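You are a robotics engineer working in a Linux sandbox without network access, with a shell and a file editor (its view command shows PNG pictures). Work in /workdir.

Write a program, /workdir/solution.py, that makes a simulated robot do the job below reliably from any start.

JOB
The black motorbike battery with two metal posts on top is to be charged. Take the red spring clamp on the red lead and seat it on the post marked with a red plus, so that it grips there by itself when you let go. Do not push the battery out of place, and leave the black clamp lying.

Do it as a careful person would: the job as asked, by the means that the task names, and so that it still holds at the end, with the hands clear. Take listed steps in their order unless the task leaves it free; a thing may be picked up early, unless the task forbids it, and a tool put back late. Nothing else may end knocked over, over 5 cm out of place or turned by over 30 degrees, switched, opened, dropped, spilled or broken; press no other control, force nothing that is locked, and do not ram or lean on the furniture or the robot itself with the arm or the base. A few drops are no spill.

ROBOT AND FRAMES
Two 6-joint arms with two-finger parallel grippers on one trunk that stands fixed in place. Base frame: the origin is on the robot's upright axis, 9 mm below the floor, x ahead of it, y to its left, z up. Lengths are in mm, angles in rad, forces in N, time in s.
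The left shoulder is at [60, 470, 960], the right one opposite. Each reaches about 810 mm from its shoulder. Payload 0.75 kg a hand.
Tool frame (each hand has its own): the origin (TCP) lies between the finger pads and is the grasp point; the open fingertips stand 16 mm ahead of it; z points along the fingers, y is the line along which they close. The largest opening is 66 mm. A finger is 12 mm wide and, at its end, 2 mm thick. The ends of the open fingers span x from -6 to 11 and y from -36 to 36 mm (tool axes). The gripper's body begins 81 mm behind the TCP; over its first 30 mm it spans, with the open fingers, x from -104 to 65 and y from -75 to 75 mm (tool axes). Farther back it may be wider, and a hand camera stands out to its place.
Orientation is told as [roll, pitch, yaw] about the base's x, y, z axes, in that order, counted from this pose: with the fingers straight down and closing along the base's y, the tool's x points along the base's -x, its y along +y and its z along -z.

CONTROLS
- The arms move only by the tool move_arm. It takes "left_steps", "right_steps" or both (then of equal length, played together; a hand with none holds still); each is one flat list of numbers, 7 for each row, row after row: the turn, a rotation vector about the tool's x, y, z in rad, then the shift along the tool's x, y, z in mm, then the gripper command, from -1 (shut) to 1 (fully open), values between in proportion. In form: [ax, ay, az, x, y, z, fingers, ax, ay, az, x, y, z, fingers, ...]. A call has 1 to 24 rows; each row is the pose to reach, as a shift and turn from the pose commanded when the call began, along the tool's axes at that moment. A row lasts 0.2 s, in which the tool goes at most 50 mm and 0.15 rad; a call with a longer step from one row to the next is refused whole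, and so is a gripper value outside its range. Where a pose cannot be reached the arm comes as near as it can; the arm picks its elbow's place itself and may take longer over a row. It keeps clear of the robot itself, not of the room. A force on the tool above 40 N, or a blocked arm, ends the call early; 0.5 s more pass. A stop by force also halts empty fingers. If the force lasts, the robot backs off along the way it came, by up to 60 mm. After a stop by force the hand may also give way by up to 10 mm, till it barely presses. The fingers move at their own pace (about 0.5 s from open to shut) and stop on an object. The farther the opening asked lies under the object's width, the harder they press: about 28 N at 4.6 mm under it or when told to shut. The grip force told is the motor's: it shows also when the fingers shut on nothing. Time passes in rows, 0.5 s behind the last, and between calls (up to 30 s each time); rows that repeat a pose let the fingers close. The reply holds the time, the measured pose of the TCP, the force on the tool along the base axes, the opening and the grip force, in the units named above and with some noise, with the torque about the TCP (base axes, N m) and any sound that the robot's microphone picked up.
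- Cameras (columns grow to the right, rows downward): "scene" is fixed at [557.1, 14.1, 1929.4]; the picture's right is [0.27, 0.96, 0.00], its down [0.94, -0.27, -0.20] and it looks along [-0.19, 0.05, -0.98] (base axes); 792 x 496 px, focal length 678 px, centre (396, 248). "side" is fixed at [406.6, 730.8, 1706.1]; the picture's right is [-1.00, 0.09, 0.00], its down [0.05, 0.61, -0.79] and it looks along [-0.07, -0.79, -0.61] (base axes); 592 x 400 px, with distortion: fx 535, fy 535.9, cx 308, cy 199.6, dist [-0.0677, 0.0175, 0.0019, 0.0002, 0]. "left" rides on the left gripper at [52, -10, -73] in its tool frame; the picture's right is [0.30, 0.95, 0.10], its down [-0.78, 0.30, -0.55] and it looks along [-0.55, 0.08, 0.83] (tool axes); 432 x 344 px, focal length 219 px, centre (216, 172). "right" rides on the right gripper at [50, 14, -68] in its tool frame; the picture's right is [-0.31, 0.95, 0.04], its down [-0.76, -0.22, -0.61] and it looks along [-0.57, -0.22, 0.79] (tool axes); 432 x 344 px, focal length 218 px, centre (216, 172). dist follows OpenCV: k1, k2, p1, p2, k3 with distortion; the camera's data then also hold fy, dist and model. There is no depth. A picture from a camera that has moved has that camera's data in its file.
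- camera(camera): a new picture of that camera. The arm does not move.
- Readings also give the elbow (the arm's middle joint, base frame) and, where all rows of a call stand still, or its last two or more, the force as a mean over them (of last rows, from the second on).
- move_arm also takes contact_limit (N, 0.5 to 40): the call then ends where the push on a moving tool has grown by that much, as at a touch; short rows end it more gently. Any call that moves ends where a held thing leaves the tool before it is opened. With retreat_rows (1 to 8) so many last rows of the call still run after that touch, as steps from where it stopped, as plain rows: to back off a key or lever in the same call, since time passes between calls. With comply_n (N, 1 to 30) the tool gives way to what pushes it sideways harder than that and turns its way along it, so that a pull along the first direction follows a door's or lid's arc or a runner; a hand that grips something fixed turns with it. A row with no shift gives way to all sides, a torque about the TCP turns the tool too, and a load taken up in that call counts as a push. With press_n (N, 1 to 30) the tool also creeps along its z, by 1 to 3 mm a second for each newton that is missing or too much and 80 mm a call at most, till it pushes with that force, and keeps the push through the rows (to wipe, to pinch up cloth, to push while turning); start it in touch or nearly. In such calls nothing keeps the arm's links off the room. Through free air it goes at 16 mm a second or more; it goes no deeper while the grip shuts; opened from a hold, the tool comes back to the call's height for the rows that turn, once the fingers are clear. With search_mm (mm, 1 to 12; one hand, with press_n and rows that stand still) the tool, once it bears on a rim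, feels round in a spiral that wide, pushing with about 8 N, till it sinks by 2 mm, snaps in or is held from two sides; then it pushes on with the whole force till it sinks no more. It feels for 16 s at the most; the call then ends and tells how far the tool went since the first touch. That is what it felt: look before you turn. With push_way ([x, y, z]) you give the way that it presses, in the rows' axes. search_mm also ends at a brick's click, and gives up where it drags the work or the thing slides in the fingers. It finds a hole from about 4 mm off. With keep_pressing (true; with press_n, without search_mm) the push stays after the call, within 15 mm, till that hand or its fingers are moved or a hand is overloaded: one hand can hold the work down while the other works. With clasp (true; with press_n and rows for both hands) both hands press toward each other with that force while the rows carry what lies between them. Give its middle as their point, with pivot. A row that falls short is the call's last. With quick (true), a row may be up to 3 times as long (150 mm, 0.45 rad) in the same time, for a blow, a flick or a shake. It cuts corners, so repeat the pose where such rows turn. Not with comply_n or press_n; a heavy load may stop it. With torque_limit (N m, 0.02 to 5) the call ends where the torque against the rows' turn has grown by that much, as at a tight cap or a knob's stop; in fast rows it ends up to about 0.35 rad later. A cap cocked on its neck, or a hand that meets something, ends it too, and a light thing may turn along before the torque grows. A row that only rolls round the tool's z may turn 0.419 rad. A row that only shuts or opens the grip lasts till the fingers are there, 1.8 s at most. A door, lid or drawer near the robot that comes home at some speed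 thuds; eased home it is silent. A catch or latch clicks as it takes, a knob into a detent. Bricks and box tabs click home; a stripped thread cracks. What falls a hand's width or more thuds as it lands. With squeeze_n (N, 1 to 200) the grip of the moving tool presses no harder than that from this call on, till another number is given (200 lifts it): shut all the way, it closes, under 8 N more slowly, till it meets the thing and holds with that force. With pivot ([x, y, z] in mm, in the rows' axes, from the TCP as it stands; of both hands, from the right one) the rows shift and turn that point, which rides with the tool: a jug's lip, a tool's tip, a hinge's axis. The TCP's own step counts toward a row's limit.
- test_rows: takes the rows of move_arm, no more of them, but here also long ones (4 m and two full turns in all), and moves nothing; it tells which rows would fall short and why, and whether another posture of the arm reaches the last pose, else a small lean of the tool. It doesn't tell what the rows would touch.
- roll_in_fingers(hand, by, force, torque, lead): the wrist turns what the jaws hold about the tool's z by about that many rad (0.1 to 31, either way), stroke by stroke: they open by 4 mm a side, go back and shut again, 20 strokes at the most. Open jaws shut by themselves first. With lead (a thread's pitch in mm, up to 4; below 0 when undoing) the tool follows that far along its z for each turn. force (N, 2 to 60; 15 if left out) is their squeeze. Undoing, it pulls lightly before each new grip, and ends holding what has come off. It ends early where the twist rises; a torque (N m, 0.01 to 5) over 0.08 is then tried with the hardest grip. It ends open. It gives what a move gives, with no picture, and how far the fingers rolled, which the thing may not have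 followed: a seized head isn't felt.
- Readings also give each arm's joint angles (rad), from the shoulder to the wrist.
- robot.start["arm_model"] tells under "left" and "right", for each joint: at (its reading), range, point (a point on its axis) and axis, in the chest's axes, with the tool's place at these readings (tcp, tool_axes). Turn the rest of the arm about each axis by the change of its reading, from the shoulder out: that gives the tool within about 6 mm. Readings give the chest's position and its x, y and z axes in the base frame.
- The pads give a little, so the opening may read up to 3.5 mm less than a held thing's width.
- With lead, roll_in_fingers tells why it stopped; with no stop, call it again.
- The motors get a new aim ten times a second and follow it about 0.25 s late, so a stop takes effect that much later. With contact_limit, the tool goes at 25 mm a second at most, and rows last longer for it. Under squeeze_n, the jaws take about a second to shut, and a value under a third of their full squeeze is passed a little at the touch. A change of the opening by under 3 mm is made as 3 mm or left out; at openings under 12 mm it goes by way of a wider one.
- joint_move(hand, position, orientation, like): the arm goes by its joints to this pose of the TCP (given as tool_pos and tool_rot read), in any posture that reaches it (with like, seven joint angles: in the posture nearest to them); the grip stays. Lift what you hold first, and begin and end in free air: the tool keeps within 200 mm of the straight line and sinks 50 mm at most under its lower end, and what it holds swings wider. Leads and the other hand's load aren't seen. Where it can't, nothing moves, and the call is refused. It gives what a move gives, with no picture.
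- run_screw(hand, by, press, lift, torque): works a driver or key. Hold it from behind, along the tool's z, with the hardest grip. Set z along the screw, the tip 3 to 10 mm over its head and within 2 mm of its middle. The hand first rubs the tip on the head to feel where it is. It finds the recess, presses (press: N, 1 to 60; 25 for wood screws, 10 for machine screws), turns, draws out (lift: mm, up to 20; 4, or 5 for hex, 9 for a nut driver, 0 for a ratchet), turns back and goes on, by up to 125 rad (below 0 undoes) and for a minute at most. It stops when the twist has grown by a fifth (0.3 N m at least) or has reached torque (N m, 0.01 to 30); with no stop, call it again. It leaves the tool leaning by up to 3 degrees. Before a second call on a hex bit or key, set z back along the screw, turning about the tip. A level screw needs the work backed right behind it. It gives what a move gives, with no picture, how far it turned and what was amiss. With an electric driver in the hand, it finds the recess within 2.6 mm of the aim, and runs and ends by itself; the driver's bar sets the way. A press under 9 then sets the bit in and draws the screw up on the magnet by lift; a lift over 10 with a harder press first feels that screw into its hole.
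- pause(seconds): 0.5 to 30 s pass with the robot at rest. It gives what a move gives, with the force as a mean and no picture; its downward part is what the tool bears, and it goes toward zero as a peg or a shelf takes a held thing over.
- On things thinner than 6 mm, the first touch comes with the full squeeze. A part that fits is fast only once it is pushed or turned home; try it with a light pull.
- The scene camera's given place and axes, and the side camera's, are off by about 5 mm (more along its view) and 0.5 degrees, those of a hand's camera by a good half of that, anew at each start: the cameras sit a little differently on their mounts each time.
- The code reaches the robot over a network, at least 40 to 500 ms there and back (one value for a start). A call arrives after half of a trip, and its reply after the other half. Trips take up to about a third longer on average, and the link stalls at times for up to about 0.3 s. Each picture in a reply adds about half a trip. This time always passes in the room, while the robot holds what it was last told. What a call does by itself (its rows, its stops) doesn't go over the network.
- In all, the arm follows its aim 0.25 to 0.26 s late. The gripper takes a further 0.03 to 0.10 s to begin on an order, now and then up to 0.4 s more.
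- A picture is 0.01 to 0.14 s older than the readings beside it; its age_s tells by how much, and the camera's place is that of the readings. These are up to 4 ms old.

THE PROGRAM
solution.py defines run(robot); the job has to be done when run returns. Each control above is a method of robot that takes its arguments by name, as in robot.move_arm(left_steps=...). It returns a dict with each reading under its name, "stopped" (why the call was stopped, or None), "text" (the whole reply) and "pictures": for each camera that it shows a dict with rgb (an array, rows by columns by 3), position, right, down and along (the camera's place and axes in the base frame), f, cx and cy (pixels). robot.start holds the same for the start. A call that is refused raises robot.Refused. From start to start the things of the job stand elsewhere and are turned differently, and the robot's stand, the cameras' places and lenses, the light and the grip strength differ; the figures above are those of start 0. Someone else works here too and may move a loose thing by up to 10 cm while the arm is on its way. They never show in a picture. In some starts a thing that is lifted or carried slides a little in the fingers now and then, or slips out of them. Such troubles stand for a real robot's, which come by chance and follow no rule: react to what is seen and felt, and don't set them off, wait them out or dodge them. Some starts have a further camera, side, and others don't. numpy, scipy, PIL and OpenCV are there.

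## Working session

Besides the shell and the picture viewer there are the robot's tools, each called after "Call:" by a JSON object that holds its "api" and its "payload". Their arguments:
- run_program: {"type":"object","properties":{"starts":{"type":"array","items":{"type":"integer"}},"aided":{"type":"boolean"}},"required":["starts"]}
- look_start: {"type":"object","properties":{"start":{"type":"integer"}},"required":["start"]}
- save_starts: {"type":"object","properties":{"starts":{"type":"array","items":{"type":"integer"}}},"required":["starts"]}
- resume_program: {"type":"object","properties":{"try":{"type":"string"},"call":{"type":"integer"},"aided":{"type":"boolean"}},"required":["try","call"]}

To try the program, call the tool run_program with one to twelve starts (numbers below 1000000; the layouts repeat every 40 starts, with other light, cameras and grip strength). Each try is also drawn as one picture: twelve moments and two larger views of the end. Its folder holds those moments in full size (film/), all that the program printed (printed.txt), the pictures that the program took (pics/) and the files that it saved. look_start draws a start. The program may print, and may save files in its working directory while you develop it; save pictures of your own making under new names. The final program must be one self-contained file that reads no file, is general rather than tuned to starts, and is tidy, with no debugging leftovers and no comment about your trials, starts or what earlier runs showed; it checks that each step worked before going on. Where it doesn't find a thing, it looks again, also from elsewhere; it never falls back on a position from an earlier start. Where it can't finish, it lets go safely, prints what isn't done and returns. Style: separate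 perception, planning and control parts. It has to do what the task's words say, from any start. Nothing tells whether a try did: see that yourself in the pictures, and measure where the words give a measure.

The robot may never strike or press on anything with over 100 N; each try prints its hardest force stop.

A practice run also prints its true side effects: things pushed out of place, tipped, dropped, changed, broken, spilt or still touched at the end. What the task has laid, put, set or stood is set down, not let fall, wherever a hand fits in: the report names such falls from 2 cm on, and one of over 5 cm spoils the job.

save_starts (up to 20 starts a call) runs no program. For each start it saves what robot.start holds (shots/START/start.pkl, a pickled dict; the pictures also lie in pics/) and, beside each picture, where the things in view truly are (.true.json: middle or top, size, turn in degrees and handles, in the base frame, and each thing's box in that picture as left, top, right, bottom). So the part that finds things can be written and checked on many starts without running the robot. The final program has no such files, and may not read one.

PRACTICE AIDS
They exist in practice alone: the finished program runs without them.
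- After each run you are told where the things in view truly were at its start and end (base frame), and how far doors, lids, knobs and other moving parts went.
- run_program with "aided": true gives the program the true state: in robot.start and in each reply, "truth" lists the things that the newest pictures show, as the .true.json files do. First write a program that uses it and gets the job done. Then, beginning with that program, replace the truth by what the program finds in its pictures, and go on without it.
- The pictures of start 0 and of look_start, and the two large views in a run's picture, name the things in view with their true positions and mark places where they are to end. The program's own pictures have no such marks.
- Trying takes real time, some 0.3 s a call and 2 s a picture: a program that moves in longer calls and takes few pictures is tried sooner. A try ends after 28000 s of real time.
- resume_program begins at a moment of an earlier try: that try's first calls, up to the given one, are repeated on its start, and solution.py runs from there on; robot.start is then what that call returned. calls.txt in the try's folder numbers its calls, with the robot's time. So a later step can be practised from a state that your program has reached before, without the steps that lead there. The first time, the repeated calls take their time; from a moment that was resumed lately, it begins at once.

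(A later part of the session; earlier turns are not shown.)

```bash
cd /workdir; cat src/90_job.py
```

```text
# ==================================================================================================
# The job
# ==================================================================================================


@dataclass
class Hold:
    """The clamp in a hand, with its pose in that hand's tool frame."""
    arm: Arm
    grasp: Grasp
    pose: np.ndarray

    @property
    def lost(self):
        return self.arm.opening < JAW_THICKNESS - 2

    def follow(self, view, slide):
        """Take in a view from the holding hand; tells whether it showed the clamp."""
        found = find_held(view, self.pose, slide, 0.015 if self.grasp.on_jaw else 0.1)
        if found:
            self.pose = inverse(view.tool) @ found.pose
        return found is not None

    def look(self, slide=1.5, bite=2):
        """Take a view from the holding hand, and make sure that the hold is still sound: with the
        clamp not swung far, and the pads at least that far from its end."""
        if self.lost:
            raise Setback('the clamp slipped out of the fingers')
        view = self.arm.camera.look()
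        if not self.follow(view, slide):
            raise Unfit('the clamp is not to be seen between the fingers')
        pads_from_end = moved(inverse(self.pose), PAD)[2]
        if abs(tilt_of(self.pose) - self.grasp.tilt) > 0.45 or pads_from_end < bite:
            raise Unfit('the clamp has shifted too far between the fingers')
        view.blockers += placed(CLAMP, view.tool @ self.pose)
        return view


class Job:
    ATTEMPTS = 12

    def __init__(self, robot):
        self.robot = robot
        self.arms = left, right = [Arm(robot, side) for side in ('left', 'right')]
        left.other, right.other = right, left
        self.battery = self.clamp = self.first_place = self.hold = self.seated = None
        self.lead_caught, self.yaws_tried = False, []

    # ---- Getting about ----

    def free_arms(self):
        return [self.hold.arm.other] if self.hold else self.arms

    def obstacles(self, arm):
        found = [hand_hull(arm.other.tool)]
        if self.battery is not None:
            found += [bench_under(self.battery), *placed(BATTERY, self.battery)]
        if self.seated is not None:
            found += placed(CLAMP, self.seated)
        return found

    def travel(self, arm, tool):
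        points = hand_points(FULL_OPENING)
        if arm not in self.free_arms():
            points = np.vstack([points, corners_of(CLAMP, self.hold.pose)])
        start = arm.kinematics.joints(arm.command)
        arm.glide(*route(arm.kinematics, start, arm.posture(tool), points, self.obstacles(arm)))

    def park(self, arm, waist=0.0):
        if apart(arm.tool, arm.kinematics.aloft(waist))[0] > 80:
            self.travel(arm, arm.kinematics.aloft(waist))

    # ---- Looking ----

    def fixed_views(self):
        return (take_view(self.robot, camera) for camera in ('scene', 'side')
                if camera in self.robot.start['pictures'])

    def all_views(self):
        """Views from the fixed cameras and the free hands, the arms in one place after another."""
        for inward in (0, 0.8, -0.6):
            for arm in self.free_arms():
                self.park(arm, -inward if arm.side == 'left' else inward)
            yield from self.fixed_views()
            yield from (arm.camera.look() for arm in self.free_arms())

    def locate_battery(self, views):
        """Look for the battery near where it was or, at first, standing or lying anywhere."""
        poses, radius = [self.battery], 300
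        if self.battery is None:
            ahead, radius = np.add(self.robot.start['chest position'], (450, 0, -80)), 850
            poses = [pose(resting, ahead - Z * bench_level(pose(resting)))
                     for resting in (UPRIGHT, ON_BACK, ON_FRONT)]
        for view in views:
            for expected in poses:
                if found := find_battery(view, expected, radius):
                    battery = levelled(found.pose, expected[:3, :3])
                    if self.battery is None:
                        self.lead_caught = stands_on_lead(view, battery)
                    self.battery = battery
                    return True
        return False

    def locate_clamp(self, views):
        """Look for the red clamp on the bench around the battery, and on top of it."""
        x, y, top = top_middle(self.battery)
        for view in views:
            for level, radius in ((bench_level(self.battery), 600), (top, 150)):
                expected = pose(LYING, (x, y, level + JAW_THICKNESS / 2))
                if found := find(view, CLAMP, LYING, expected, radius):
                    self.clamp = levelled(found.pose, LYING)
                    return True
        return False

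    def stands_on_post(self):
        guess = Estimate(self.seated, spread(3, 0.06))
        return any(best_fit(view, CLAMP, [guess.loosened(0, 0.005, view.pose)], FAIR)
                   for view in self.fixed_views())

    def survey(self):
        if not self.locate_battery(self.all_views()):
            raise Setback('the battery is not to be seen')
        if not self.locate_clamp(self.all_views()):
            raise Setback('the red clamp is not to be seen')
        if self.first_place is None:
            self.first_place = self.clamp

    # ---- Taking hold and letting go ----

    def approach(self, arm, grasp, clamp):
        """Bring the open hand before the clamp's expected pose and find the clamp from there."""
        self.travel(arm, arm.kinematics.drawn_in(clamp @ grasp.short_by(150)))
        view = arm.camera.look()
        found = find(view, CLAMP, LYING, clamp, 180)
        if not found:
            raise Setback('the clamp is not where it was')
        return Track(CLAMP, found, view.tool)

    @staticmethod
    def take_hold(arm, grasp, track, **way_in):
        """Close in on the clamp step by step, looking after each, and shut the fingers on it."""
        arm.set_opening(grasp.opening)
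        for short, tolerance in ((70, 20), (25, 2.5), (0, 3), (0, 2), (0, 2)):
            target = track.pose @ grasp.short_by(short)
            target = arm.kinematics.drawn_in(target) if short > 50 else target
            arm.settle(target, tolerance, **way_in)
            if not track.update(arm.camera.look()):
                raise Setback('lost sight of the clamp')
            miss = moved(inverse(track.pose) @ track.tool, FINGERTIP) - moved(grasp.pose, FINGERTIP)
            if np.all(np.abs(miss) < (2, 4, 1.5)):
                break
        arm.set_opening(0)
        return Hold(arm, grasp, inverse(track.tool) @ track.pose)

    def lift(self):
        """Lift the clamp a little, so that it squares up between the pads, and then clear."""
        arm, start = self.hold.arm, self.hold.arm.command
        arm.glide(arm.posture(shifted(start, 25 * Z)), pace=10)
        if not self.hold.grasp.fits(arm.opening):
            self.hold = None
            arm.glide(arm.posture(start), pace=10)
            raise Setback('the fingers did not close on the clamp as meant')
        self.hold.look(2.5)
        arm.glide(plan_lift(arm.kinematics, arm.command, self.first_place, self.battery))

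    @staticmethod
    def let_go(arm, opening=FULL_OPENING):
        arm.set_opening(opening)
        back = shifted(arm.tool, -70 * arm.tool[:3, 2] + 20 * Z)
        elbow = np.clip(arm.kinematics.joints(arm.tool)[2] - 0.25, 0.3, 0.55)
        arm.glide(arm.posture(arm.kinematics.drawn_in(back, elbow)), pace=10)

    # ---- Steps ----

    def pick_up(self):
        """Take up the clamp, planning anew if it or the battery has moved in the meantime."""
        self.survey()
        for _ in range(3):
            plan = plan_pick_up(self.arms, self.clamp, self.battery)
            if plan is None:
                raise Setback('neither hand can reach the clamp')
            arm, grasp = plan
            self.park(arm.other)
            track, battery = self.approach(arm, grasp, self.clamp), self.battery
            self.locate_battery(self.fixed_views())
            if np.any(apart(self.clamp, track.pose) > (45, 0.3)):
                self.clamp = levelled(track.pose, LYING)
            elif np.all(apart(self.battery, battery) < (15, 0.15)):
                self.hold = self.take_hold(arm, grasp, track)
                self.lift()
                return
        raise Setback('the things keep changing place')

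    def short_of_lead(self):
        """Whether the lead may not reach: it is caught under the battery and the clamp has far to
        go from there, or seating it keeps failing."""
        to_post = moved(self.battery, POST_TOP) - far_corner(self.battery)
        far_to_go = norm(to_post[:2]) > 2 * POST_TOP[0] or not self.hold.grasp.on_jaw
        failures = len(self.yaws_tried)
        return failures > 1 or self.lead_caught and (far_to_go or failures > 0)

    def draw_slack(self):
        """Pull the lead steeply up from under the battery, and come back."""
        hold, arm, here = self.hold, self.hold.arm, self.hold.arm.command
        hold.look(2.5)
        if pull := plan_pull(arm.kinematics, here, hold.pose, self.first_place, self.battery):
            start, end = pull
            self.travel(arm, arm.kinematics.tool(start))
            with suppress(Setback):  # a lead that holds fast only ends the pull early
                arm.glide(end, pace=8)
            arm.glide(start)
            self.travel(arm, here)

    def hand_over(self):
        """Hold the clamp upright for the other hand to take it by its free end."""
        given, taker = self.hold, self.hold.arm.other
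        grasp = HANDLE_GRASP if given.grasp.on_jaw else BEST_GRASP
        _, where = plan_handover(given.arm.kinematics, taker.kinematics, given.pose, grasp,
                                 self.first_place, self.battery)
        if where is None:
            raise Unfit('the clamp cannot be handed over')
        self.park(taker)
        self.travel(given.arm, where @ HALF_TURN @ inverse(given.pose))
        where = given.look(4, bite=-8).tool @ given.pose @ HALF_TURN
        track = self.approach(taker, grasp, where)
        taken = self.take_hold(taker, grasp, track, up=where[:3, 0], straight=18)
        if not grasp.fits(taker.opening, askew=3):
            raise Setback('the other hand did not get hold of the clamp')
        self.hold = taken
        self.let_go(given.arm)

    def get_seating_hold(self):
        """Pass the clamp between the hands until the hold suits the post; returns the yaw at
        which to seat it."""
        for _ in range(3):
            hold = self.hold
            seater = hold.arm if hold.grasp.on_jaw else hold.arm.other
            self.park(hold.arm.other)
            hold.look(2.5 if hold.grasp.on_jaw else 4)
            if hold.grasp.on_jaw:
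                _, yaw = plan_seat(seater.kinematics, hold.pose, self.battery, self.yaws_tried)
                if yaw is not None:
                    return yaw
            if plan_seat(seater.kinematics, inverse(BEST_GRASP.pose), self.battery)[1] is None:
                break
            self.hand_over()
        raise Unfit('the post cannot be reached with this hold')

    def find_post(self, yaw):
        """Bring the lid into the holding hand's view and start following it."""
        arm = self.hold.arm
        for pitch in (0.8, 0.6, 1.0):
            self.travel(arm, plan_view(arm.kinematics, arm.camera, self.hold.pose, self.battery,
                                       yaw, pitch))
            view = self.hold.look(2.5)
            if found := find(view, BATTERY, UPRIGHT, self.battery, 180):
                if np.any(apart(found.pose, self.battery) > (50, 0.3)):
                    self.battery = levelled(found.pose, self.battery[:3, :3])
                    break
                return Track(BATTERY, found, view.tool)
        raise Setback('the battery is not where it was')

    def line_up(self, track, yaw, from_afar):
        """Hover over the post, looking down on it steeply at first and with the clamp upright at
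        last. Returns the tool's pose, as the readings have it, with the jaw on the post's top."""
        hold, arm, unseen = self.hold, self.hold.arm, 0
        flattest = min(0.3, tilt_of(hold.pose) + 0.1)
        hovers = [(0.62, 45), (0.55, 10)] if from_afar else []
        hovers += [(pitch, 2) for pitch in np.arange(0.38, flattest, -0.17)] + [(-np.inf, 0)] * 3
        for pitch, stand_off in hovers:
            hover = plan_hover(arm.camera, hold.pose, on_post(track.pose, yaw), pitch, stand_off)
            hover = arm.kinematics.drawn_in(hover, 0.5 if stand_off else 0.2)
            arm.settle(hover, 4 + stand_off / 3, self.battery[:3, 2])
            unseen = 0 if track.update(hold.look()) else unseen + 1
            if unseen > 1:
                raise Setback('lost sight of the post')
            miss = inverse(on_post(track.pose, yaw)) @ track.tool @ hold.pose
            if not stand_off and norm(miss[:2, 3]) < 4 and angle_between(miss[:3, 2], Z) < 0.05:
                break
        return shifted(track.tool, -on_post(self.battery, yaw)[:3, :3] @ miss[:3, 3])

    def push_on(self, contact, hardest):
        """Push along the post ever harder, until the clamp snaps on or its jaw sinks past."""
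        arm, up, force = self.hold.arm, self.battery[:3, 2], 6.0
        contact = arm.land(contact, force, up)
        while 'snap' not in arm.heard and force < hardest - 1:
            spare = min(hardest - arm.force @ up, 35 - norm(arm.force))
            if spare < 1 or (contact - arm.tool)[:3, 3] @ up > 9:
                break
            force += np.clip(0.7 * spare, 1, 6)
            arm.press(contact, -force * up)
        arm.press(contact, 0 * up)

    @contextmanager
    def battery_held(self, seat):
        """A lying battery would slide away from the push, so the free hand bears on it."""
        if stands(self.battery):
            yield
            return
        arm = self.hold.arm.other
        tool = plan_hold_down(arm.kinematics, self.battery, seat @ inverse(self.hold.pose))
        if tool is None:
            raise Unfit('the lying battery cannot be held down')
        high, low = (arm.kinematics.tool(raised(arm.posture(tool), by)) for by in (0.08, 0.03))
        arm.set_opening(0)
        self.travel(arm, high)
        try:
            arm.settle(low, 15)
            arm.bear_on(0.25 * self.battery[:3, 2] - Z, 23)
            yield
        finally:
            arm.glide(arm.posture(low), arm.posture(high), pace=10)
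            self.park(arm)

    def seat(self, yaw):
        self.yaws_tried.append(yaw)
        arm, track, seat = self.hold.arm, self.find_post(yaw), on_post(self.battery, yaw)
        posts_seen = []
        with self.battery_held(seat):
            for offset, hardest in plan_pushes():
                contact = self.line_up(track, yaw, from_afar=not posts_seen)
                posts_seen.append(moved(track.pose, POST_TOP)[:2])
                if stands(self.battery) and norm(posts_seen[-1] - posts_seen[0]) > 4:
                    self.lead_caught = True
                    raise Setback('the battery is being dragged along')
                arm.heard = ''
                try:
                    self.push_on(shifted(contact, seat[:3, :3] @ offset), hardest)
                finally:  # a push that is stopped may have got the clamp on all the same
                    self.seated = seat if 'snap' in arm.heard else None
                if self.seated is not None:
                    return
        raise Unfit('the clamp did not snap on')

    def release(self):
        """Let go and draw the hand back; tells whether it sees the clamp stay where it was."""
        arm = self.hold.arm
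        track = Track(CLAMP, Estimate(arm.tool @ self.hold.pose, spread(3, 0.08)), arm.tool)
        self.hold = None
        self.let_go(arm)
        return track.update(arm.camera.look())

    def finish(self):
        """Get the hands clear, and make sure that the clamp grips the post by itself."""
        seen = self.hold and self.release()
        for arm in self.arms:
            self.park(arm)
        if not (seen or self.stands_on_post()):
            self.seated = None
            raise Setback('the clamp did not stay on the post')

    def put_down(self):
        """Lay the clamp down or, if this hand reaches no place for it, pass it to the other."""
        hold, arm = self.hold, self.hold.arm
        hold.follow(arm.camera.look(), 2.5)
        way = plan_put_down(arm.kinematics, hold.pose, self.first_place, self.battery)
        if way is None:
            self.hand_over()
            return
        self.travel(arm, arm.kinematics.drawn_in(shifted(way[0], 90 * Z)))
        arm.touch_down(way)
        self.hold = None
        self.let_go(arm, hold.grasp.opening)

    def recover(self, setback):
        """Get to where an attempt can begin: a sound hold or none, and the free fingers open."""
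        if self.hold and (self.hold.lost or self.seated is not None):
            self.hold = None
        for arm in self.free_arms():
            if arm.fingers < 1:
                self.let_go(arm, max(arm.opening, BEST_GRASP.opening))
                arm.set_opening(FULL_OPENING)
        if self.hold and isinstance(setback, Unfit):
            self.put_down()

    def attempt(self):
        if self.seated is None:
            if not self.hold:
                self.pick_up()
            if self.short_of_lead():
                self.draw_slack()
            self.locate_battery(self.fixed_views())
            self.seat(self.get_seating_hold())
        self.finish()

    def run(self):
        setback = None
        for _ in range(self.ATTEMPTS):
            try:
                self.recover(setback)
                self.attempt()
                print('The red clamp grips the plus post.')
                return
            except Setback as latest:
                setback = latest
                print(f'Setback: {setback}.')
        for _ in range(3):
            with suppress(Setback):
                self.recover(Unfit())
        print('Not done: the red clamp is not seated on the plus post.')


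def run(robot):
    Job(robot).run()
```

```bash
cd /workdir; cat src/50_plan.py
```

```text
# ==================================================================================================
# Planning
# ==================================================================================================


class Kinematics:
    """One arm: waist, shoulder, elbow, forearm roll, wrist bend and hand roll, all zero with the
    arm stretched out ahead. The limits keep the wrist bent, away from its singular posture."""
    AXES = (Z, Y, Y, X, Y, X)
    LOWEST = np.array([-2.9, -3.0, 0.2, -2.9, 0.3, -2.95])
    HIGHEST = np.array([2.9, -0.2, 2.8, 2.9, 2.15, 2.95])

    def __init__(self, start, side):
        model = start['arm_model'][side]
        points = np.array([*model['point'], model['tcp']]) + start['chest position']
        self.shoulder = points[1]
        self.upper, self.fore, self.palm = norm(np.diff(points[1::2], axis=0))

    def chain(self, joints):
        """The tool's pose, and each joint's axis and place."""
        turned, place = np.eye(3), self.shoulder
        axes, places, links = [], [], (0, self.upper, self.fore, 0, 0, self.palm)
        for axis, angle, link in zip(self.AXES, joints, links):
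            axes.append(turned @ axis)
            places.append(place)
            turned = turned @ turn(axis * angle)
            place = place + turned[:, 0] * link
        return pose(turned @ turn(Y * np.pi / 2), place), np.array(axes), np.array(places)

    def tool(self, joints):
        return self.chain(joints)[0]

    def jacobian(self, joints):
        tool, axes, places = self.chain(joints)
        return np.hstack([np.cross(axes, tool[:3, 3] - places), axes]).T

    def rising(self, joints, up):
        """Joint changes that move the tool about 1 mm that way, sparing a nearly straight elbow."""
        weighted = self.jacobian(joints) * np.repeat((1, 1e4), 3)[:, None]
        return np.linalg.pinv(np.vstack([weighted, 110 * np.eye(6)[2]]))[:, :3] @ up

    def joints(self, tool):
        """The joint angles for a tool pose; out of reach, the elbow comes out straight."""
        wrist = tool[:3, 3] - self.palm * tool[:3, 2] - self.shoulder
        upper, fore = self.upper, self.fore
        elbow = np.arccos(np.clip((wrist @ wrist - upper**2 - fore**2) / (2 * upper * fore), -1, 1))
        lift = (-np.arcsin(unit(wrist)[2])
                - np.arctan2(fore * np.sin(elbow), upper + fore * np.cos(elbow)))
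        forearm = turn(Z * heading(wrist)) @ turn(Y * (lift + elbow))
        hand = forearm.T @ tool[:3, :3] @ turn(-Y * np.pi / 2)
        return np.array([heading(wrist), lift, elbow, np.arctan2(hand[1, 0], -hand[2, 0]),
                         np.arccos(np.clip(hand[0, 0], -1, 1)), np.arctan2(hand[0, 1], hand[0, 2])])

    def strain(self, tool):
        """A cost that grows as elbow or wrist straighten and as forearm or hand turn over;
        infinite out of reach."""
        joints = self.joints(tool)
        if np.any((joints < self.LOWEST) | (joints > self.HIGHEST)):
            return np.inf
        excess = 0.9 - joints[2], abs(joints[3]) - 2.2, 0.6 - joints[4], abs(joints[5]) - 2.4
        return np.maximum(excess, 0) ** 2 @ (6, 8, 8, 8)

    def drawn_in(self, tool, elbow=0.65):
        """The pose, shifted level towards the shoulder if the elbow would be straighter than
        given, and with every joint within its limits."""
        wrist = tool[:3, 3] - self.palm * tool[:3, 2] - self.shoulder
        reach = (self.upper + self.fore) * np.cos(elbow / 2)
        excess = norm(wrist[:2]) - np.sqrt(max(reach**2 - wrist[2] ** 2, 0))
        joints = self.joints(shifted(tool, -max(excess, 0) * unit(wrist * (1, 1, 0))))
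        return self.tool(np.clip(joints, self.LOWEST, self.HIGHEST))

    def aloft(self, waist=0.0):
        """A pose well above the work, from which the hand's camera looks over the bench."""
        hand = pose(turn(-0.4 * Y) @ FINGERS_DOWN, (260, 0, 250))
        return pose(turn(Z * waist), self.shoulder) @ hand


@lru_cache
def hand_points(opening):
    """Points on the hand's surface, in the tool frame: fingers, rail, camera, bracket and wrist."""
    def span(low, high):
        return np.linspace(low, high, 2 + int(abs(high - low) // 15))
    finger = finger_shape(opening)[0].corners
    half = np.vstack([np.linspace(finger[:4], finger[4:], 7).reshape(-1, 3),
                      grid(span(-25, 26), span(opening / 2, opening / 2 + 30), [-70]),
                      grid(span(-34, 34), span(0, 35), (-81, -108)),
                      grid(span(-27, 27), [55], (-81, -108)),
                      grid(span(-20, 20), [75], (-81, -95, -108)),
                      grid(span(40, 66), span(0, 28), (-63, -85)),
                      grid(span(-112, -35), span(0, 23), (-82, -135)),
                      grid(span(-32, 32), span(0, 34), span(-125, -215))])
    return np.vstack([half, half * (1, -1, 1)])


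def hand_hull(tool):
    return Solid(moved(tool, hand_points(FULL_OPENING)))


def clearance(points, obstacles):
    return min((obstacle.distance(points).min() for obstacle in obstacles), default=np.inf)


def crowding(tool, opening, obstacles, brushing=np.inf):
    """A cost that grows as the hand nears an obstacle, and leaps where it might brush one."""
    room = clearance(moved(tool, hand_points(opening)), obstacles)
    return 0.01 * max(0, 18 - room) ** 2 + (0 if room > 5 else brushing if room > -15 else np.inf)


def standing_above(clamp, battery):
    """The battery's parts that reach higher than a lying clamp's middle."""
    return [part for part in placed(BATTERY, battery) if part.corners[:, 2].max() > clamp[2, 3]]


def cheapest(options):
    """The (cost, choice) pair of least cost; the choice is None where all costs are infinite."""
    return min([(np.inf, None), *options], key=lambda option: option[0])


def raised(joints, angle):
    """The posture with the whole arm swung up about the shoulder."""
    return joints - angle * np.eye(6)[1]


def route(kinematics, start, goal, points, obstacles):
    """Joint postures from start to goal, the shoulder raised as the carried points need it."""
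    @lru_cache
    def risk(begin, end):
        way = np.subtract(end, begin)
        count = int(norm(way) / 0.04) + 1
        rooms = [clearance(moved(kinematics.tool(begin + share * way), points), obstacles)
                 for share in np.arange(0.5, count) / count]
        return norm(way) * np.mean(np.maximum(4.5 - np.array(rooms) / 10, 0) ** 3)

    options = []
    for first, last in grid(*[(0, 0.1, 0.2, 0.32, 0.5)] * 2):
        stops = [start, raised(start, first), raised(goal, last), goal]
        risks = [risk(tuple(begin), tuple(end)) for begin, end in zip(stops, stops[1:])]
        options.append((first + last + sum(risks), stops[1:]))
    return cheapest(options)[1]


@dataclass(frozen=True)
class Grasp:
    """A pinch across the clamp's jaw or handles. The fingers come from the clamp's x side, point
    towards its jaw by tilt, lean about its length, and when open clear it by a margin."""
    on_jaw: bool
    tilt: float
    lean: float = 0.0
    margin: float = 10.0

    @property
    def opening(self):
        return (JAW_WIDTH if self.on_jaw else 40.0) + 2 * self.margin

    @property
    def pose(self):
        """The tool's pose in the clamp's frame."""
        axes = turn(Z * self.lean) @ turn(-Y * self.tilt) @ np.array([-Z, -Y, -X]).T
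        underside, along = (-JAW_THICKNESS / 2, 9.5 - 13 * self.tilt) if self.on_jaw else (-7, 52)
        height = underside + 1 + abs(np.sin(self.lean)) * self.opening / 2
        return pose(axes, np.array([height, height * np.tan(self.lean), along]) - axes @ FINGERTIP)

    def short_by(self, height):
        """The tool's pose in the clamp's frame on its way down, which leans as the fingers do."""
        return shifted(self.pose, height * (X + np.tan(self.lean) * Y))

    def fits(self, opening, askew=0):
        """Whether the fingers' gap suits it; a clamp that is still askew makes it wider."""
        least, most = (JAW_WIDTH - 3, JAW_WIDTH + 1) if self.on_jaw else (29, 44)
        return least < opening < most + askew


def pick_up_options(kinematics, clamp, obstacles, on_jaw, tilt):
    """Grasps with their costs; a narrow margin and the steepest lean are for tight places."""
    for lean, margin in grid(np.linspace(-0.5, 0.5, 11), (10, 6)):
        grasp = Grasp(on_jaw, tilt, lean, margin)
        tool = clamp @ grasp.pose
        cost = (kinematics.strain(tool) + (10 if on_jaw else 30) * lean**2
                + 14 * (abs(lean) > 0.45) + 0.6 * (margin < 10))
        if cost < np.inf:
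            yield cost + crowding(tool, grasp.opening, obstacles, brushing=12), grasp


def on_post(battery, yaw):
    """The pose of the clamp standing upright on the plus post."""
    return battery @ pose(turn(Z * yaw), POST_TOP)


def plan_seat(kinematics, held, battery, tried=()):
    """The cost and yaw of the best way to stand a clamp, held at this pose, on the post. The
    fingers must not point upward, nor the forearm turn over as the hand nods to see the post.
    The hand keeps off the far side, where the lead runs, and off the yaws tried in vain."""
    obstacles = placed([part for part in BATTERY if part.distance(POST_TOP) > 2], battery)
    obstacles.append(bench_under(battery))
    options = []
    for yaw in np.arange(72) * np.pi / 36:
        tool, nodding = on_post(battery, yaw) @ [inverse(held), Grasp(True, 0.62).pose]
        joints, (ahead, _, upward) = kinematics.joints(tool), tool[:3, 2]
        cost = (2 * kinematics.strain(tool) + 0.1 * joints[4] + 2 * max(0, 0.4 - ahead) ** 2
                + 0.5 * sum(np.cos(yaw - np.array(tried)) > 0.98))
        if cost < np.inf and upward < 0.12 and abs(kinematics.joints(nodding) - joints)[3] < 1.5:
            options.append((cost + crowding(tool, JAW_WIDTH, obstacles), yaw))
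    return cheapest(options)


def plan_view(kinematics, camera, held, battery, yaw, pitch):
    """A pose, the fingers pitched down by about this much, that shows the lid past the clamp."""
    eye = camera.mount[:3, 3]
    sight = unit(camera.outermost_sight + unit(held[:3, 3] - eye))
    options = []
    for nod, swing, distance in grid(np.linspace(0.3, 1.0, 8), (-0.3, 0, 0.3), (150, 185, 230)):
        axes = (on_post(battery, yaw + swing) @ Grasp(True, nod).pose)[:3, :3]
        tool = pose(axes, moved(battery, POST_TOP * 0.6) - axes @ (eye + distance * sight))
        cost = 4 * (nod - pitch) ** 2 + 3 * swing**2 + abs(distance - 185) / 200
        options.append((cost + min(20, kinematics.strain(tool)), tool))
    return kinematics.drawn_in(cheapest(options)[1], 0.4)


def plan_hover(camera, held, seat, pitch, stand_off):
    """The tool's pose, pitched down by at least this much, with the jaw so far over its seat that
    the camera sees the post down to its foot, and then drawn back along the line of sight."""
    tool = pose(turn(min(0, tilt_of(held) - pitch) * Y)) @ inverse(held)
    eye, sight = (tool @ camera.mount)[:3, 3], tool[:3, :3] @ camera.outermost_sight
    eye_above_lid = 3 - 0.65 * sight[2] * norm(eye)
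    rise = max(14, eye_above_lid - POST_TOP[2] - eye[2]) * Z
    return seat @ shifted(tool, rise + stand_off * unit(eye + rise))


def plan_hold_down(kinematics, battery, other_tool):
    """The pose in which the shut fingers bear on a lying battery, in line with its plus post, and
    not with their smooth backs."""
    spot = np.append(moved(battery, (38, 0, -90))[:2], top_middle(battery)[2])
    body = hand_points(0.0)[hand_points(0.0)[:, 2] < -50]
    obstacles = [hand_hull(other_tool), *placed(BATTERY, battery)]
    leans, options = np.linspace(-0.75, 0.75, 11), []
    for x, y, roll in grid(leans, leans, np.arange(12) * np.pi / 6):
        axes = turn((x, y, 0)) @ turn(Z * roll) @ FINGERS_DOWN
        tool = pose(axes, spot - axes @ FINGERTIP)
        if abs(axes[2, 1]) < 0.58 and (cost := kinematics.strain(tool)) < np.inf:
            _, _, elbow, _, _, hand_roll = kinematics.joints(tool)
            cost += x**2 + y**2 + 4 * max(0, 1.2 - elbow) ** 2 + 0.05 * abs(hand_roll)
            if (room := clearance(moved(tool, body), obstacles)) > 15:
                options.append((cost + 0.002 * max(0, 45 - room) ** 2, tool))
    return cheapest(options)[1]


def plan_pushes():
    """Offsets from the seen post, and forces, with which to try the clamp: it snaps on only when
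    well centred. The hardest pushes come last, as they can make it slide in the fingers."""
    aims = [0 * X] + [turn(Z * sixth * np.pi / 3) @ (2.8 * X) for sixth in (3, 5, 1, 4, 0, 2)]
    return [(aim, 27.0) for aim in aims] + [(aim, 35.0) for aim in aims[:4]]


BEST_GRASP, HANDLE_GRASP = Grasp(True, 0.35), Grasp(False, 0.0)


def plan_handover(giver, taker, held, grasp, clamp, battery):
    """The cost and pose of the clamp in the air between the hands, about upright and facing the
    taker, who is to get this grasp."""
    middle = np.array([clamp[0, 3], (giver.shoulder + taker.shoulder)[1] / 2,
                       bench_level(battery) + 220])
    facing, obstacles = heading(taker.shoulder - giver.shoulder), placed(BATTERY, battery)
    nod = max(0, -0.3 - tilt_of(held)) * Y
    options = []
    for x, y, z, swing in grid((-40, 0, 40, 80), (-60, 0, 60), (0, 40), (-0.3, 0, 0.3)):
        where = pose(turn(Z * (facing + swing)) @ turn(nod), middle + (x, y, z))
        giving = where @ HALF_TURN @ inverse(held)
        cost = giver.strain(giving) + taker.strain(where @ grasp.pose)
        if cost < np.inf:
            cost += sum(crowding(shifted(tool, -20 * Z), FULL_OPENING, obstacles)
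                        for tool in (giving, where @ grasp.pose))
            options.append((cost + (80 - x + z) / 200 + swing**2, where))
    return cheapest(options)


def plan_pick_up(arms, clamp, battery):
    """The arm and grasp to begin with: by the jaw to seat the clamp directly, else by the handles
    to hand it over, else by the jaw to hand it over and take it back, else in any way that lets
    it be laid somewhere better."""
    obstacles, options = standing_above(clamp, battery), []
    seating = {arm: plan_seat(arm.kinematics, inverse(BEST_GRASP.pose), battery)[0] for arm in arms}
    for arm, other in (arms, arms[::-1]):
        own, others = arm.kinematics, other.kinematics
        for on_jaw, tilt in itertools.product((True, False), np.linspace(0.45, -0.6, 15)):
            cost, grasp = cheapest(pick_up_options(own, clamp, obstacles, on_jaw, tilt))
            if cost >= cheapest(options)[0]:
                continue
            held = inverse(Grasp(on_jaw, tilt).pose)
            if on_jaw:
                onward = min(plan_seat(own, held, battery)[0] + 4 * (tilt - 0.35) ** 2,
                             5 + tilt**2 + seating[arm])
            elif cost + 2 < cheapest(options)[0] and -0.35 < tilt < 0.1:
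                onward = (2 + tilt**2 + seating[other]
                          + plan_handover(own, others, held, BEST_GRASP, clamp, battery)[0])
            else:
                continue
            options.append((cost + min(onward, 10 + tilt**2), (arm, grasp)))
    return cheapest(options)[1]


def plan_lift(kinematics, tool, clamp, battery):
    """The posture with the clamp lifted clear. The wrist swings it away from the bench's edge as
    far as there is room and reach to spare, though no farther in than the battery stands."""
    inward, wrist = unit(clamp[:3, 2] * (1, 1, 0)), moved(tool, -kinematics.palm * Z)
    way_in = min((battery - tool)[:3, 3] @ inward, (clamp - tool)[:3, 3] @ inward + 85)
    options = [(0, tool)]
    for way in np.linspace(0, np.clip(way_in, 0, 80), 5):
        if kinematics.strain(shifted(clamp @ Grasp(True, -0.3).pose, (way + 30) * inward)) < 1:
            swing = way / kinematics.palm
            swung = pose(turn(swing * np.cross(inward, Z)), wrist) @ shifted(tool, -wrist)
            options.append((crowding(swung, 50.0, standing_above(clamp, battery)) - swing, swung))
    joints = kinematics.joints(cheapest(options)[1])
    return raised(joints, 145 / norm(tool[:3, 3] - kinematics.shoulder))


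def plan_pull(kinematics, tool, held, clamp, battery):
    """The postures at the start and end of a pull that draws the lead from under the battery.
    The handles point along the lead, which rises at a slope where it neither carries the battery
    along nor rolls it away. On its way there the hand should swing out over the bench."""
    line = turn(Z * np.copysign(2.25, (clamp - battery)[1, 3])) @ turn(-Y * (np.pi / 2 + 1.08))
    now, options = kinematics.joints(tool), []
    for roll in np.arange(32) * np.pi / 16:
        taut = pose(line @ turn(Z * roll), far_corner(battery)) @ shifted(inverse(held), -490 * Z)
        end = kinematics.joints(taut)
        start = end + (0, 0.19, 0.13, 0, 0, 0)
        inward = max(0, (tool - kinematics.tool((now + start) / 2))[0, 3] + 50)
        options.append((kinematics.strain(taut) + norm(start - now) + inward / 20, (start, end)))
    return cheapest(options)[1]


def plan_put_down(kinematics, held, clamp, battery):
    """The tool's poses for laying the clamp near where it lay, or else on the battery. Where
    its handles hang down, they touch first and the hand comes down in an arc about their ends."""
    droop = max(0, -0.1 - tilt_of(held))
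    flat = pivoted(held, droop)
    half = HANDLE_ENDS / 2
    spots = [(np.hypot(y, z) / 150 + abs(swing),
              clamp @ pose(turn(X * swing), half + (0, y, z)) @ pose(place=-half))
             for y, z, swing in grid((-45, -25, 0, 25, 45), (0, 30), (-0.6, -0.3, 0, 0.3, 0.6))]
    top = pose(levelled(battery)[:3, :3], top_middle(battery))
    spots += [(5, top @ pose(turn(Z * yaw)) @ pose(LYING, (-42, 0, JAW_THICKNESS / 2)))
              for yaw in np.outer((1, -1), (0.8, 1.2, 1.6, 2.0, 2.4)).flat]
    options = []
    for detour, spot in spots:
        obstacles = standing_above(spot, battery)
        retaking = min(2, crowding(spot @ BEST_GRASP.pose, 50.0, obstacles))
        for lean in (-0.4, -0.2, 0, 0.2, 0.4):
            tool = spot @ pose(turn(Z * lean), 15 * abs(lean) * X) @ inverse(flat)
            cost = detour + retaking + kinematics.strain(tool) + 10 * lean**2
            if cost < cheapest(options)[0]:
                arc = [shifted(tool, tool[:3, :3] @ moved(flat - pivoted(held, angle), HANDLE_ENDS))
                       for angle in np.linspace(0, droop, 6)]
                options.append((cost + crowding(tool, 50.0, obstacles), arc))
    return cheapest(options)[1]
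```

```bash
cd /workdir; cat src/35_find.py src/70_control.py; grep Setback runs/058_start418/printed.txt
```

```text
def colour_matches(view, shape, resting, plane, radius, count=3, cell=2.5):
    """Poses on a frame's xy plane at which the shape's coloured parts suit the view."""
    coloured = [part for part in shape if part.finish.colour]
    level = coloured[0].corners.mean(axis=0) @ resting[2]
    steps = np.arange(-radius, radius, cell)
    places = moved(plane, np.dstack(np.meshgrid(steps, steps, level)))
    pixels, seen = view.project(places), view.shows(places)
    tints = {colour: np.clip(sample(view.tint(colour), pixels), 0, 0.5) * seen
             for colour in {part.finish.colour for part in coloured}}
    steps = np.arange(-52, 53) * cell
    window = np.dstack(np.meshgrid(steps, steps, level))
    turns = [turn(Z * yaw) @ resting for yaw in np.arange(48) * np.pi / 24]
    best, best_turn = np.zeros(seen.shape), np.zeros(seen.shape, int)
    for index, axes in enumerate(turns):
        scores = []
        for colour, tint in tints.items():
            away = np.min([part.distance(window @ axes) for part in coloured
                           if part.finish.colour == colour], axis=0)
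            inside, around = away < 1.5, (away > 3) & (away < 12)
            scores.append(cv2.filter2D(tint, -1, inside / inside.sum() - around / around.sum(),
                                       borderType=cv2.BORDER_CONSTANT))
        score = np.min(scores, axis=0)
        best_turn[score > best] = index
        best = np.maximum(best, score)
    matches = []
    least = max(0.05, 0.6 * best.max())
    while len(matches) < count and best.max() > least:
        peak = np.unravel_index(best.argmax(), best.shape)
        matches.append(pose(plane[:3, :3] @ turns[best_turn[peak]],
                            places[peak] - level * plane[:3, 2]))
        best[norm(places - places[peak]) < 40] = 0
    return matches


def best_fit(view, shape, guesses, least=CONVINCING, regions=(None,)):
    """The best of the fits that begin at these guesses, or None where none is good enough."""
    fits = [fit_pose(view, shape, guess, region) for guess in guesses for region in regions]
    best = max(fits, key=lambda fit: fit.quality)
    return best if best.quality > least else None


def reconsidered(view, shape, fit, wider):
    """A fit that is not clear may have caught the wrong edges: take a much better one if the
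    search of a wider guess gives it."""
    quality = fit.quality if fit else CONVINCING
    return quality < CLEAR and best_fit(view, shape, [wider], quality + 0.1, wider.regions()) or fit


def find(view, shape, resting, expected, radius):
    """Look for a thing at its expected pose and, resting on the same plane, within a radius."""
    guesses = [Estimate(expected, spread(8, 0.04)).loosened(0, view.slant, view.pose)]
    for where in colour_matches(view, shape, resting, expected @ pose(resting.T), radius):
        eye = moved(inverse(where), view.pose[:3, 3])
        sight = np.append(eye, 0 * X) * (0.01 + 1.3 * view.slant)
        tilt = view.slant + (0.04 if shape is CLAMP else 0)
        guesses.append(Estimate(where, spread(2.5, (tilt, tilt, 0.06)) + np.outer(sight, sight)))
    return best_fit(view, shape, guesses)


def find_battery(view, expected, radius):
    """Look for the battery on the same face as expected. One that lies has to show clearly."""
    resting = expected[:3, :3]
    found = find(view, LABEL_SIDE if resting[2, 1] < -0.5 else BATTERY, resting, expected, radius)
    return found if found and (stands(expected) or found.quality > CLEAR) else None


def stands_on_lead(view, battery):
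    """Whether the red lead vanishes under the battery, short of its far corner."""
    bench = far_corner(battery) + grid(np.arange(-60, 10, 2), np.arange(-130, 131, 2), [2])
    near, hidden = (Solid(corners_of(BATTERY, battery), None, margin).hides(view.pose[:3, 3], bench)
                    for margin in (10.0, 2.0))
    red = sample(view.tint('red'), view.project(bench[None]))[0] > 0.25
    return np.sum(red & near & ~hidden & view.shows(bench)) > 5


class HandCamera:
    """A hand's camera. How it sits on its bracket is taken from the look of the open fingers."""

    def __init__(self, robot, arm):
        self.robot, self.arm = robot, arm
        view = View(robot.start['pictures'][arm.side])
        self.given_mount = self.mount = inverse(arm.tool) @ view.pose
        self.trust, self.half_height = 0.5, view.centre[1] / view.focal[1]
        self.calibrate(view, arm.tool)

    def calibrate(self, view, tool):
        fingers = fit_pose(view, finger_shape(self.arm.opening), Estimate(tool, spread(3, 0.005)))
        if fingers.quality > self.trust:
            self.trust, self.mount = fingers.quality, inverse(fingers.pose) @ view.pose

    @property
    def outermost_sight(self):
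        """In tool axes, the line of sight that passes the pads as widely as the picture reaches."""
        upper_border = self.mount[:3, :3] @ (Y + self.half_height * Z)
        return unit(np.cross(upper_border, np.cross(X, PAD - self.mount[:3, 3])))

    def look(self):
        view = take_view(self.robot, self.arm.side)
        view.tool = view.pose @ inverse(self.given_mount)
        if self.trust < 0.9 and self.arm.opening > FULL_OPENING - 3:
            self.calibrate(view, view.tool)
        view.pose, view.slant = view.tool @ self.mount, 0.06
        view.blockers = placed(finger_shape(self.arm.opening, 0.5), view.tool)
        return view


def take_view(robot, camera):
    return View(robot.camera(camera=camera)['pictures'][camera])


def pinched(tool, held, slide, play):
    """A guess at a held clamp's pose. The shut fingers centre it and square it up but for some
    play, while it may have pivoted between them and slid, most of all up or down."""
    along = unit(held[:3, 2] * (1, 0, 1))
    across = np.sign(held[1, 1]) * Y
    where = pose(np.array([np.cross(across, along), across, along]).T, held[:3, 3] * (1, 0, 1))
    upright = pose(turn(Y * np.arctan2(tool[2, 0], tool[2, 2])), PAD)
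    guess = Estimate(where, spread((0.01, 20 * play, 0.01), play))
    return guess.loosened((slide / 5, 0, slide), slide / 30 * Y, upright).placed(tool)


def find_held(view, held, slide, play):
    """Look for the clamp between the fingers: near its last pose, where it may show only faintly
    against the red charger, or else pivoted far away from it."""
    likely = pinched(view.tool, held, slide, play)
    slid = pinched(view.tool, held, 4 * slide, play)
    swung = [pinched(view.tool, pivoted(held, angle), 5, play) for angle in np.arange(-2, 1, 0.25)]
    wider = pinched(view.tool, held, 4, play).loosened((4, 0, 4), 0, view.tool)
    fit = best_fit(view, CLAMP, [likely]) or best_fit(view, CLAMP, [likely, slid], FAINT)
    return reconsidered(view, CLAMP, fit, wider) or best_fit(view, CLAMP, swung, FAIR)


class Track:
    """A thing at rest, followed through a hand's views. The arm's readings drift against the
    room as it moves, so the thing's pose is kept as the latest readings would have it."""

    def __init__(self, shape, estimate, tool):
        self.shape, self.estimate, self.tool = shape, estimate, tool

    @property
    def pose(self):
        return self.estimate.pose

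    def update(self, view):
        """Take in a new view; tells whether it showed the thing."""
        way, swing = apart(self.tool, view.tool)
        guess = self.estimate.loosened(0.8 + 0.06 * way + 5 * swing,
                                       0.008 + 0.0001 * way + 0.05 * swing, view.tool)
        fit = (best_fit(view, self.shape, [guess])
               or best_fit(view, self.shape, [guess], regions=guess.regions()))
        fit = reconsidered(view, self.shape, fit, guess.loosened(4, 0.1, guess.pose))
        self.estimate, self.tool = fit or guess, view.tool
        return fit is not None


# ==================================================================================================
# Control
# ==================================================================================================


class Setback(Exception):
    """A step did not work out."""


class Unfit(Setback):
    """The job cannot be done with the present hold on the clamp."""


class Arm:
    """Moves one arm. Its joints are soft and stick, so exact poses are always entered from the
    same side, with the command set off by what the readings show to be missing."""
    STIFFNESS = np.array([150, 145, 300, 50, 50, 20]) * 1000.0  # N mm / rad
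    STICKING = np.array([0.012, 0.045, 0.025, 0.015, 0.015, 0.015])
    LIMITS = Kinematics.LOWEST - 0.1, Kinematics.HIGHEST + 0.04

    def __init__(self, robot, side):
        self.robot, self.side, self.other = robot, side, None
        self.kinematics = Kinematics(robot.start, side)
        self.readings = robot.start
        self.command = self.tool
        self.fingers = 1.0
        self.offset = np.zeros(6)
        self.heard = ''
        self.camera = HandCamera(robot, self)

    @property
    def tool(self):
        axes = Rotation.from_euler('xyz', self.readings[self.side + '_tool_rot']).as_matrix()
        return pose(axes @ FINGERS_DOWN, self.readings[self.side + '_tool_pos'])

    @property
    def opening(self):
        return self.readings[self.side + '_finger_gap']

    @property
    def force(self):
        latest = self.readings[self.side + '_force']
        return np.array(self.readings.get(self.side + '_mean force', latest))

    def play(self, tools):
        """Command one pose a row."""
        for first in range(0, len(tools), 24):
            batch = tools[first:first + 24]
            steps = [inverse(self.command) @ tool for tool in batch]
            rows = np.ravel([[*turn_vector(step), *step[:3, 3], self.fingers] for step in steps])
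            try:
                self.readings = self.robot.move_arm(**{self.side + '_steps': rows.tolist()})
            except self.robot.Refused as refusal:
                raise Setback(f'the {self.side} arm refused a move: {refusal}') from refusal
            self.heard += str(self.readings.get('heard', ''))
            self.command = batch[-1]
            if self.readings['stopped']:  # a stop makes both arms hold where they are
                self.other.readings = self.readings
                self.other.command = self.other.tool
            if self.readings['stopped'] or np.any(apart(self.command, self.tool) > (120, 0.4)):
                self.command = self.tool
                raise Setback(f"the {self.side} arm: {self.readings['stopped'] or 'fell short'}")

    def glide(self, *postures, pace=25.0, rest=1):
        """Go through joint postures, at most pace mm a row, and rest for some rows."""
        here, path = self.kinematics.joints(self.command), []
        for there in np.clip(postures, *self.LIMITS):
            rates = np.array([self.kinematics.jacobian(joints) @ (there - here)
                              for joints in np.linspace(here, there, 5)])
            rows = max(norm(rates[:, :3]).max() / pace, norm(rates[:, 3:]).max() / 0.1)
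            path.extend(np.linspace(here, there, int(rows) + 2)[1:])
            here = there
        self.play([self.kinematics.tool(joints) for joints in path + [here] * rest])

    def posture(self, tool):
        joints = self.kinematics.joints(tool)
        if np.any(joints != np.clip(joints, *self.LIMITS)):
            raise Setback(f'the {self.side} arm cannot reach there')
        return joints

    def settle(self, tool, tolerance, up=Z, straight=0):
        """Come down on a pose, again and again until the readings are within tolerance of it,
        easing off where something bears the hand. Any direction may serve as up; the run-up
        swerves from it, but for a last straight stretch."""
        goal = self.posture(tool)
        if np.abs(goal - self.kinematics.joints(self.command)).max() > np.pi:
            raise Setback(f'the {self.side} wrist would have to swing right round')
        rising, levers = self.kinematics.rising(goal, up), up @ self.kinematics.jacobian(goal)[:3]
        usual = up[2] * np.array([1, -1, -1, 0, 0, 0])
        run_up = 12 * rising + np.copysign(self.STICKING, rising + usual)
        for gain in (1.0, 0.7, 0.5, 0.5):
            aim = goal + self.offset
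            entry = aim + straight * rising
            self.glide(entry + run_up, entry + run_up, entry, aim, pace=10)
            missing = goal - self.kinematics.joints(self.tool)
            relief = max(0, self.force @ up - 10) * levers / self.STIFFNESS
            self.offset = np.clip(self.offset + gain * missing + relief, -0.06, 0.06)
            miss = (self.tool - tool)[:3, 3]
            if norm(miss + sideways(miss, up)) / 2 < tolerance:
                break

    def press(self, tool, force):
        """From settled just above a pose, bear on what is there with about this force."""
        goal = self.posture(tool)
        give = force @ self.kinematics.jacobian(goal)[:3] / self.STIFFNESS
        self.glide(goal + self.offset + give, pace=4, rest=3)

    def land(self, tool, force, up):
        """Come down lightly on what lies at a pose, and again while the readings show the tool to
        have landed beside it. Returns the pose last aimed at."""
        aim, beside = tool, np.zeros(3)
        for _ in range(3):
            aim = shifted(aim, -0.7 * beside)
            self.settle(shifted(aim, 5 * up), 1.2, up)
            self.press(aim, -force * up)
            beside = sideways((self.tool - tool)[:3, 3], up)
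            if norm(beside) < 0.9 or 'snap' in self.heard:
                break
        return aim

    def bear_on(self, way, force):
        """Press ever harder that way on what is just under the hand, until the shoulder tells of
        this force. The elbow is left to yield, as its friction would swamp the readings."""
        aim = self.kinematics.joints(self.command)
        levers = self.kinematics.jacobian(aim)[:3]
        step = 3 * way @ levers / self.STIFFNESS * (1, 1, 0, 1, 1, 1)
        for count in range(3, 18):
            self.glide(aim + count * step, pace=4, rest=3)
            if -self.force @ unit(levers[:, 1]) > force or norm(self.force) > 31:
                break

    def touch_down(self, way):
        """Follow poses down to a little above the last, then feel for what bears the hand."""
        above = [shifted(tool, max(0, (way[-1] - tool)[2, 3] + 24) * Z) for tool in way]
        self.glide(*[self.posture(self.kinematics.drawn_in(tool, 0.3)) for tool in above], pace=10)
        self.settle(above[-1], 5)
        start = self.tool
        for depth in range(4, 50, 4):
            self.press(shifted(start, -depth * Z), 0 * Z)
            if (start - self.tool)[2, 3] < depth - 7:
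                break

    def set_opening(self, opening):
        self.fingers = 2 * opening / FULL_OPENING - 1
        self.play([self.command] * 4)


Setback: forced.
Setback: the battery is not to be seen.
Setback: the battery is not to be seen.
Setback: the battery is not to be seen.
Setback: the battery is not to be seen.
Setback: the battery is not to be seen.
Setback: the battery is not to be seen.
Setback: the battery is not to be seen.
Setback: the battery is not to be seen.
Setback: the battery is not to be seen.
Setback: the battery is not to be seen.
Setback: the battery is not to be seen.
```

```bash
cd /workdir; cat src/30_fit.py | head -60; grep -n "FAIR\|FAINT\|CONVINCING\|CLEAR" src/*.py | cut -c1-150; ls runs/058_start418 runs/058_start418/pics | head -60
```

```text
# ==================================================================================================
# Perception
# ==================================================================================================

FAINT, FAIR, CONVINCING, CLEAR = 0.42, 0.5, 0.6, 0.78  # qualities of a fit


class View:
    """A picture with its camera's lens and pose, the angle by which that pose may be off, the
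    parts known to stand in the way and, for a hand's camera, the tool's pose."""

    def __init__(self, picture):
        axes = np.array([picture['right'], picture['down'], picture['along']]).T
        self.pose = pose(turn(turn_vector(axes)), picture['position'])
        self.rgb = np.asarray(picture['rgb'], np.float32)
        self.size = np.array(self.rgb.shape[1::-1])
        self.focal = np.array([picture['f'], picture.get('fy', picture['f'])])
        self.centre = np.array([picture['cx'], picture['cy']]) - 0.5
        self.distortion = picture.get('dist', np.zeros(5))
        self.slant, self.blockers, self.tool = 0.02, [], None

    def distort(self, flat):
        k1, k2, p1, p2, k3 = self.distortion
        x, y = np.moveaxis(np.clip(flat, -1.5, 1.5), -1, 0)
        r2 = x * x + y * y
        radial = r2 * (k1 + r2 * (k2 + r2 * k3))
        return flat + np.stack([x * radial + 2 * p1 * x * y + p2 * (r2 + 2 * x * x),
                                y * radial + 2 * p2 * x * y + p1 * (r2 + 2 * y * y)], axis=-1)

    def depth(self, points):
        return (points - self.pose[:3, 3]) @ self.pose[:3, 2]

    def project(self, points):
        local = moved(inverse(self.pose), points)
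        flat = local[..., :2] / np.maximum(local[..., 2:], 1e-3)
        return self.distort(flat) * self.focal + self.centre

    def shows(self, points, margin=3):
        pixels = self.project(points)
        seen = np.all((pixels >= margin) & (pixels <= self.size - 1 - margin), axis=-1)
        seen &= self.depth(points) > 15
        for blocker in self.blockers:
            seen &= ~blocker.hides(self.pose[:3, 3], points)
        return seen

    def tint(self, colour):
        """How white, red or blue each pixel is, from about 0 to 1."""
        r, g, b = cv2.split(cv2.GaussianBlur(self.rgb, (0, 0), 0.7))
        if colour == 'white':
            return (np.minimum(g, b) / 330) ** 2
        if colour == 'red':
            return (r - np.maximum(g, b) - np.maximum(g - b, 0)) / (r + 25)
        return (b - np.maximum(r, 0.8 * g)) / (b + 25)


def sample(image, pixels):
    return cv2.remap(image, pixels.astype(np.float32), None, cv2.INTER_LINEAR,
                     borderMode=cv2.BORDER_REPLICATE)


src/30_fit.py:5:FAINT, FAIR, CONVINCING, CLEAR = 0.42, 0.5, 0.6, 0.78  # qualities of a fit
src/35_find.py:35:def best_fit(view, shape, guesses, least=CONVINCING, regions=(None,)):
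src/35_find.py:45:    quality = fit.quality if fit else CONVINCING
src/35_find.py:46:    return quality < CLEAR and best_fit(view, shape, [wider], quality + 0.1, wider.regions()) or fit
src/35_find.py:64:    return found if found and (stands(expected) or found.quality > CLEAR) else None
src/35_find.py:129:    fit = best_fit(view, CLAMP, [likely]) or best_fit(view, CLAMP, [likely, slid], FAINT)
src/35_find.py:130:    return reconsidered(view, CLAMP, fit, wider) or best_fit(view, CLAMP, swung, FAIR)
src/90_job.py:117:        return any(best_fit(view, CLAMP, [guess.loosened(0, 0.005, view.pose)], FAIR)
runs/058_start418:
calls.txt
film
film.png
log2.pkl
pics
printed.txt
solution.py

runs/058_start418/pics:
000_left.json
000_left.png
000_right.json
000_right.png
000_scene.json
000_scene.png
000_side.json
000_side.png
005_scene.json
005_scene.png
006_scene.json
006_scene.png
009_left.json
009_left.png
010_scene.json
010_scene.png
014_left.json
014_left.png
016_left.json
016_left.png
019_left.json
019_left.png
021_left.json
021_left.png
025_left.json
025_left.png
027_scene.json
027_scene.png
028_left.json
028_left.png
032_left.json
032_left.png
036_right.json
036_right.png
040_right.json
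040_right.png
042_right.json
042_right.png
045_right.json
045_right.png
052_right.json
052_right.png
059_right.json
059_right.png
067_right.json
067_right.png
070_right.json
070_right.png
071_right.json
071_right.png
```

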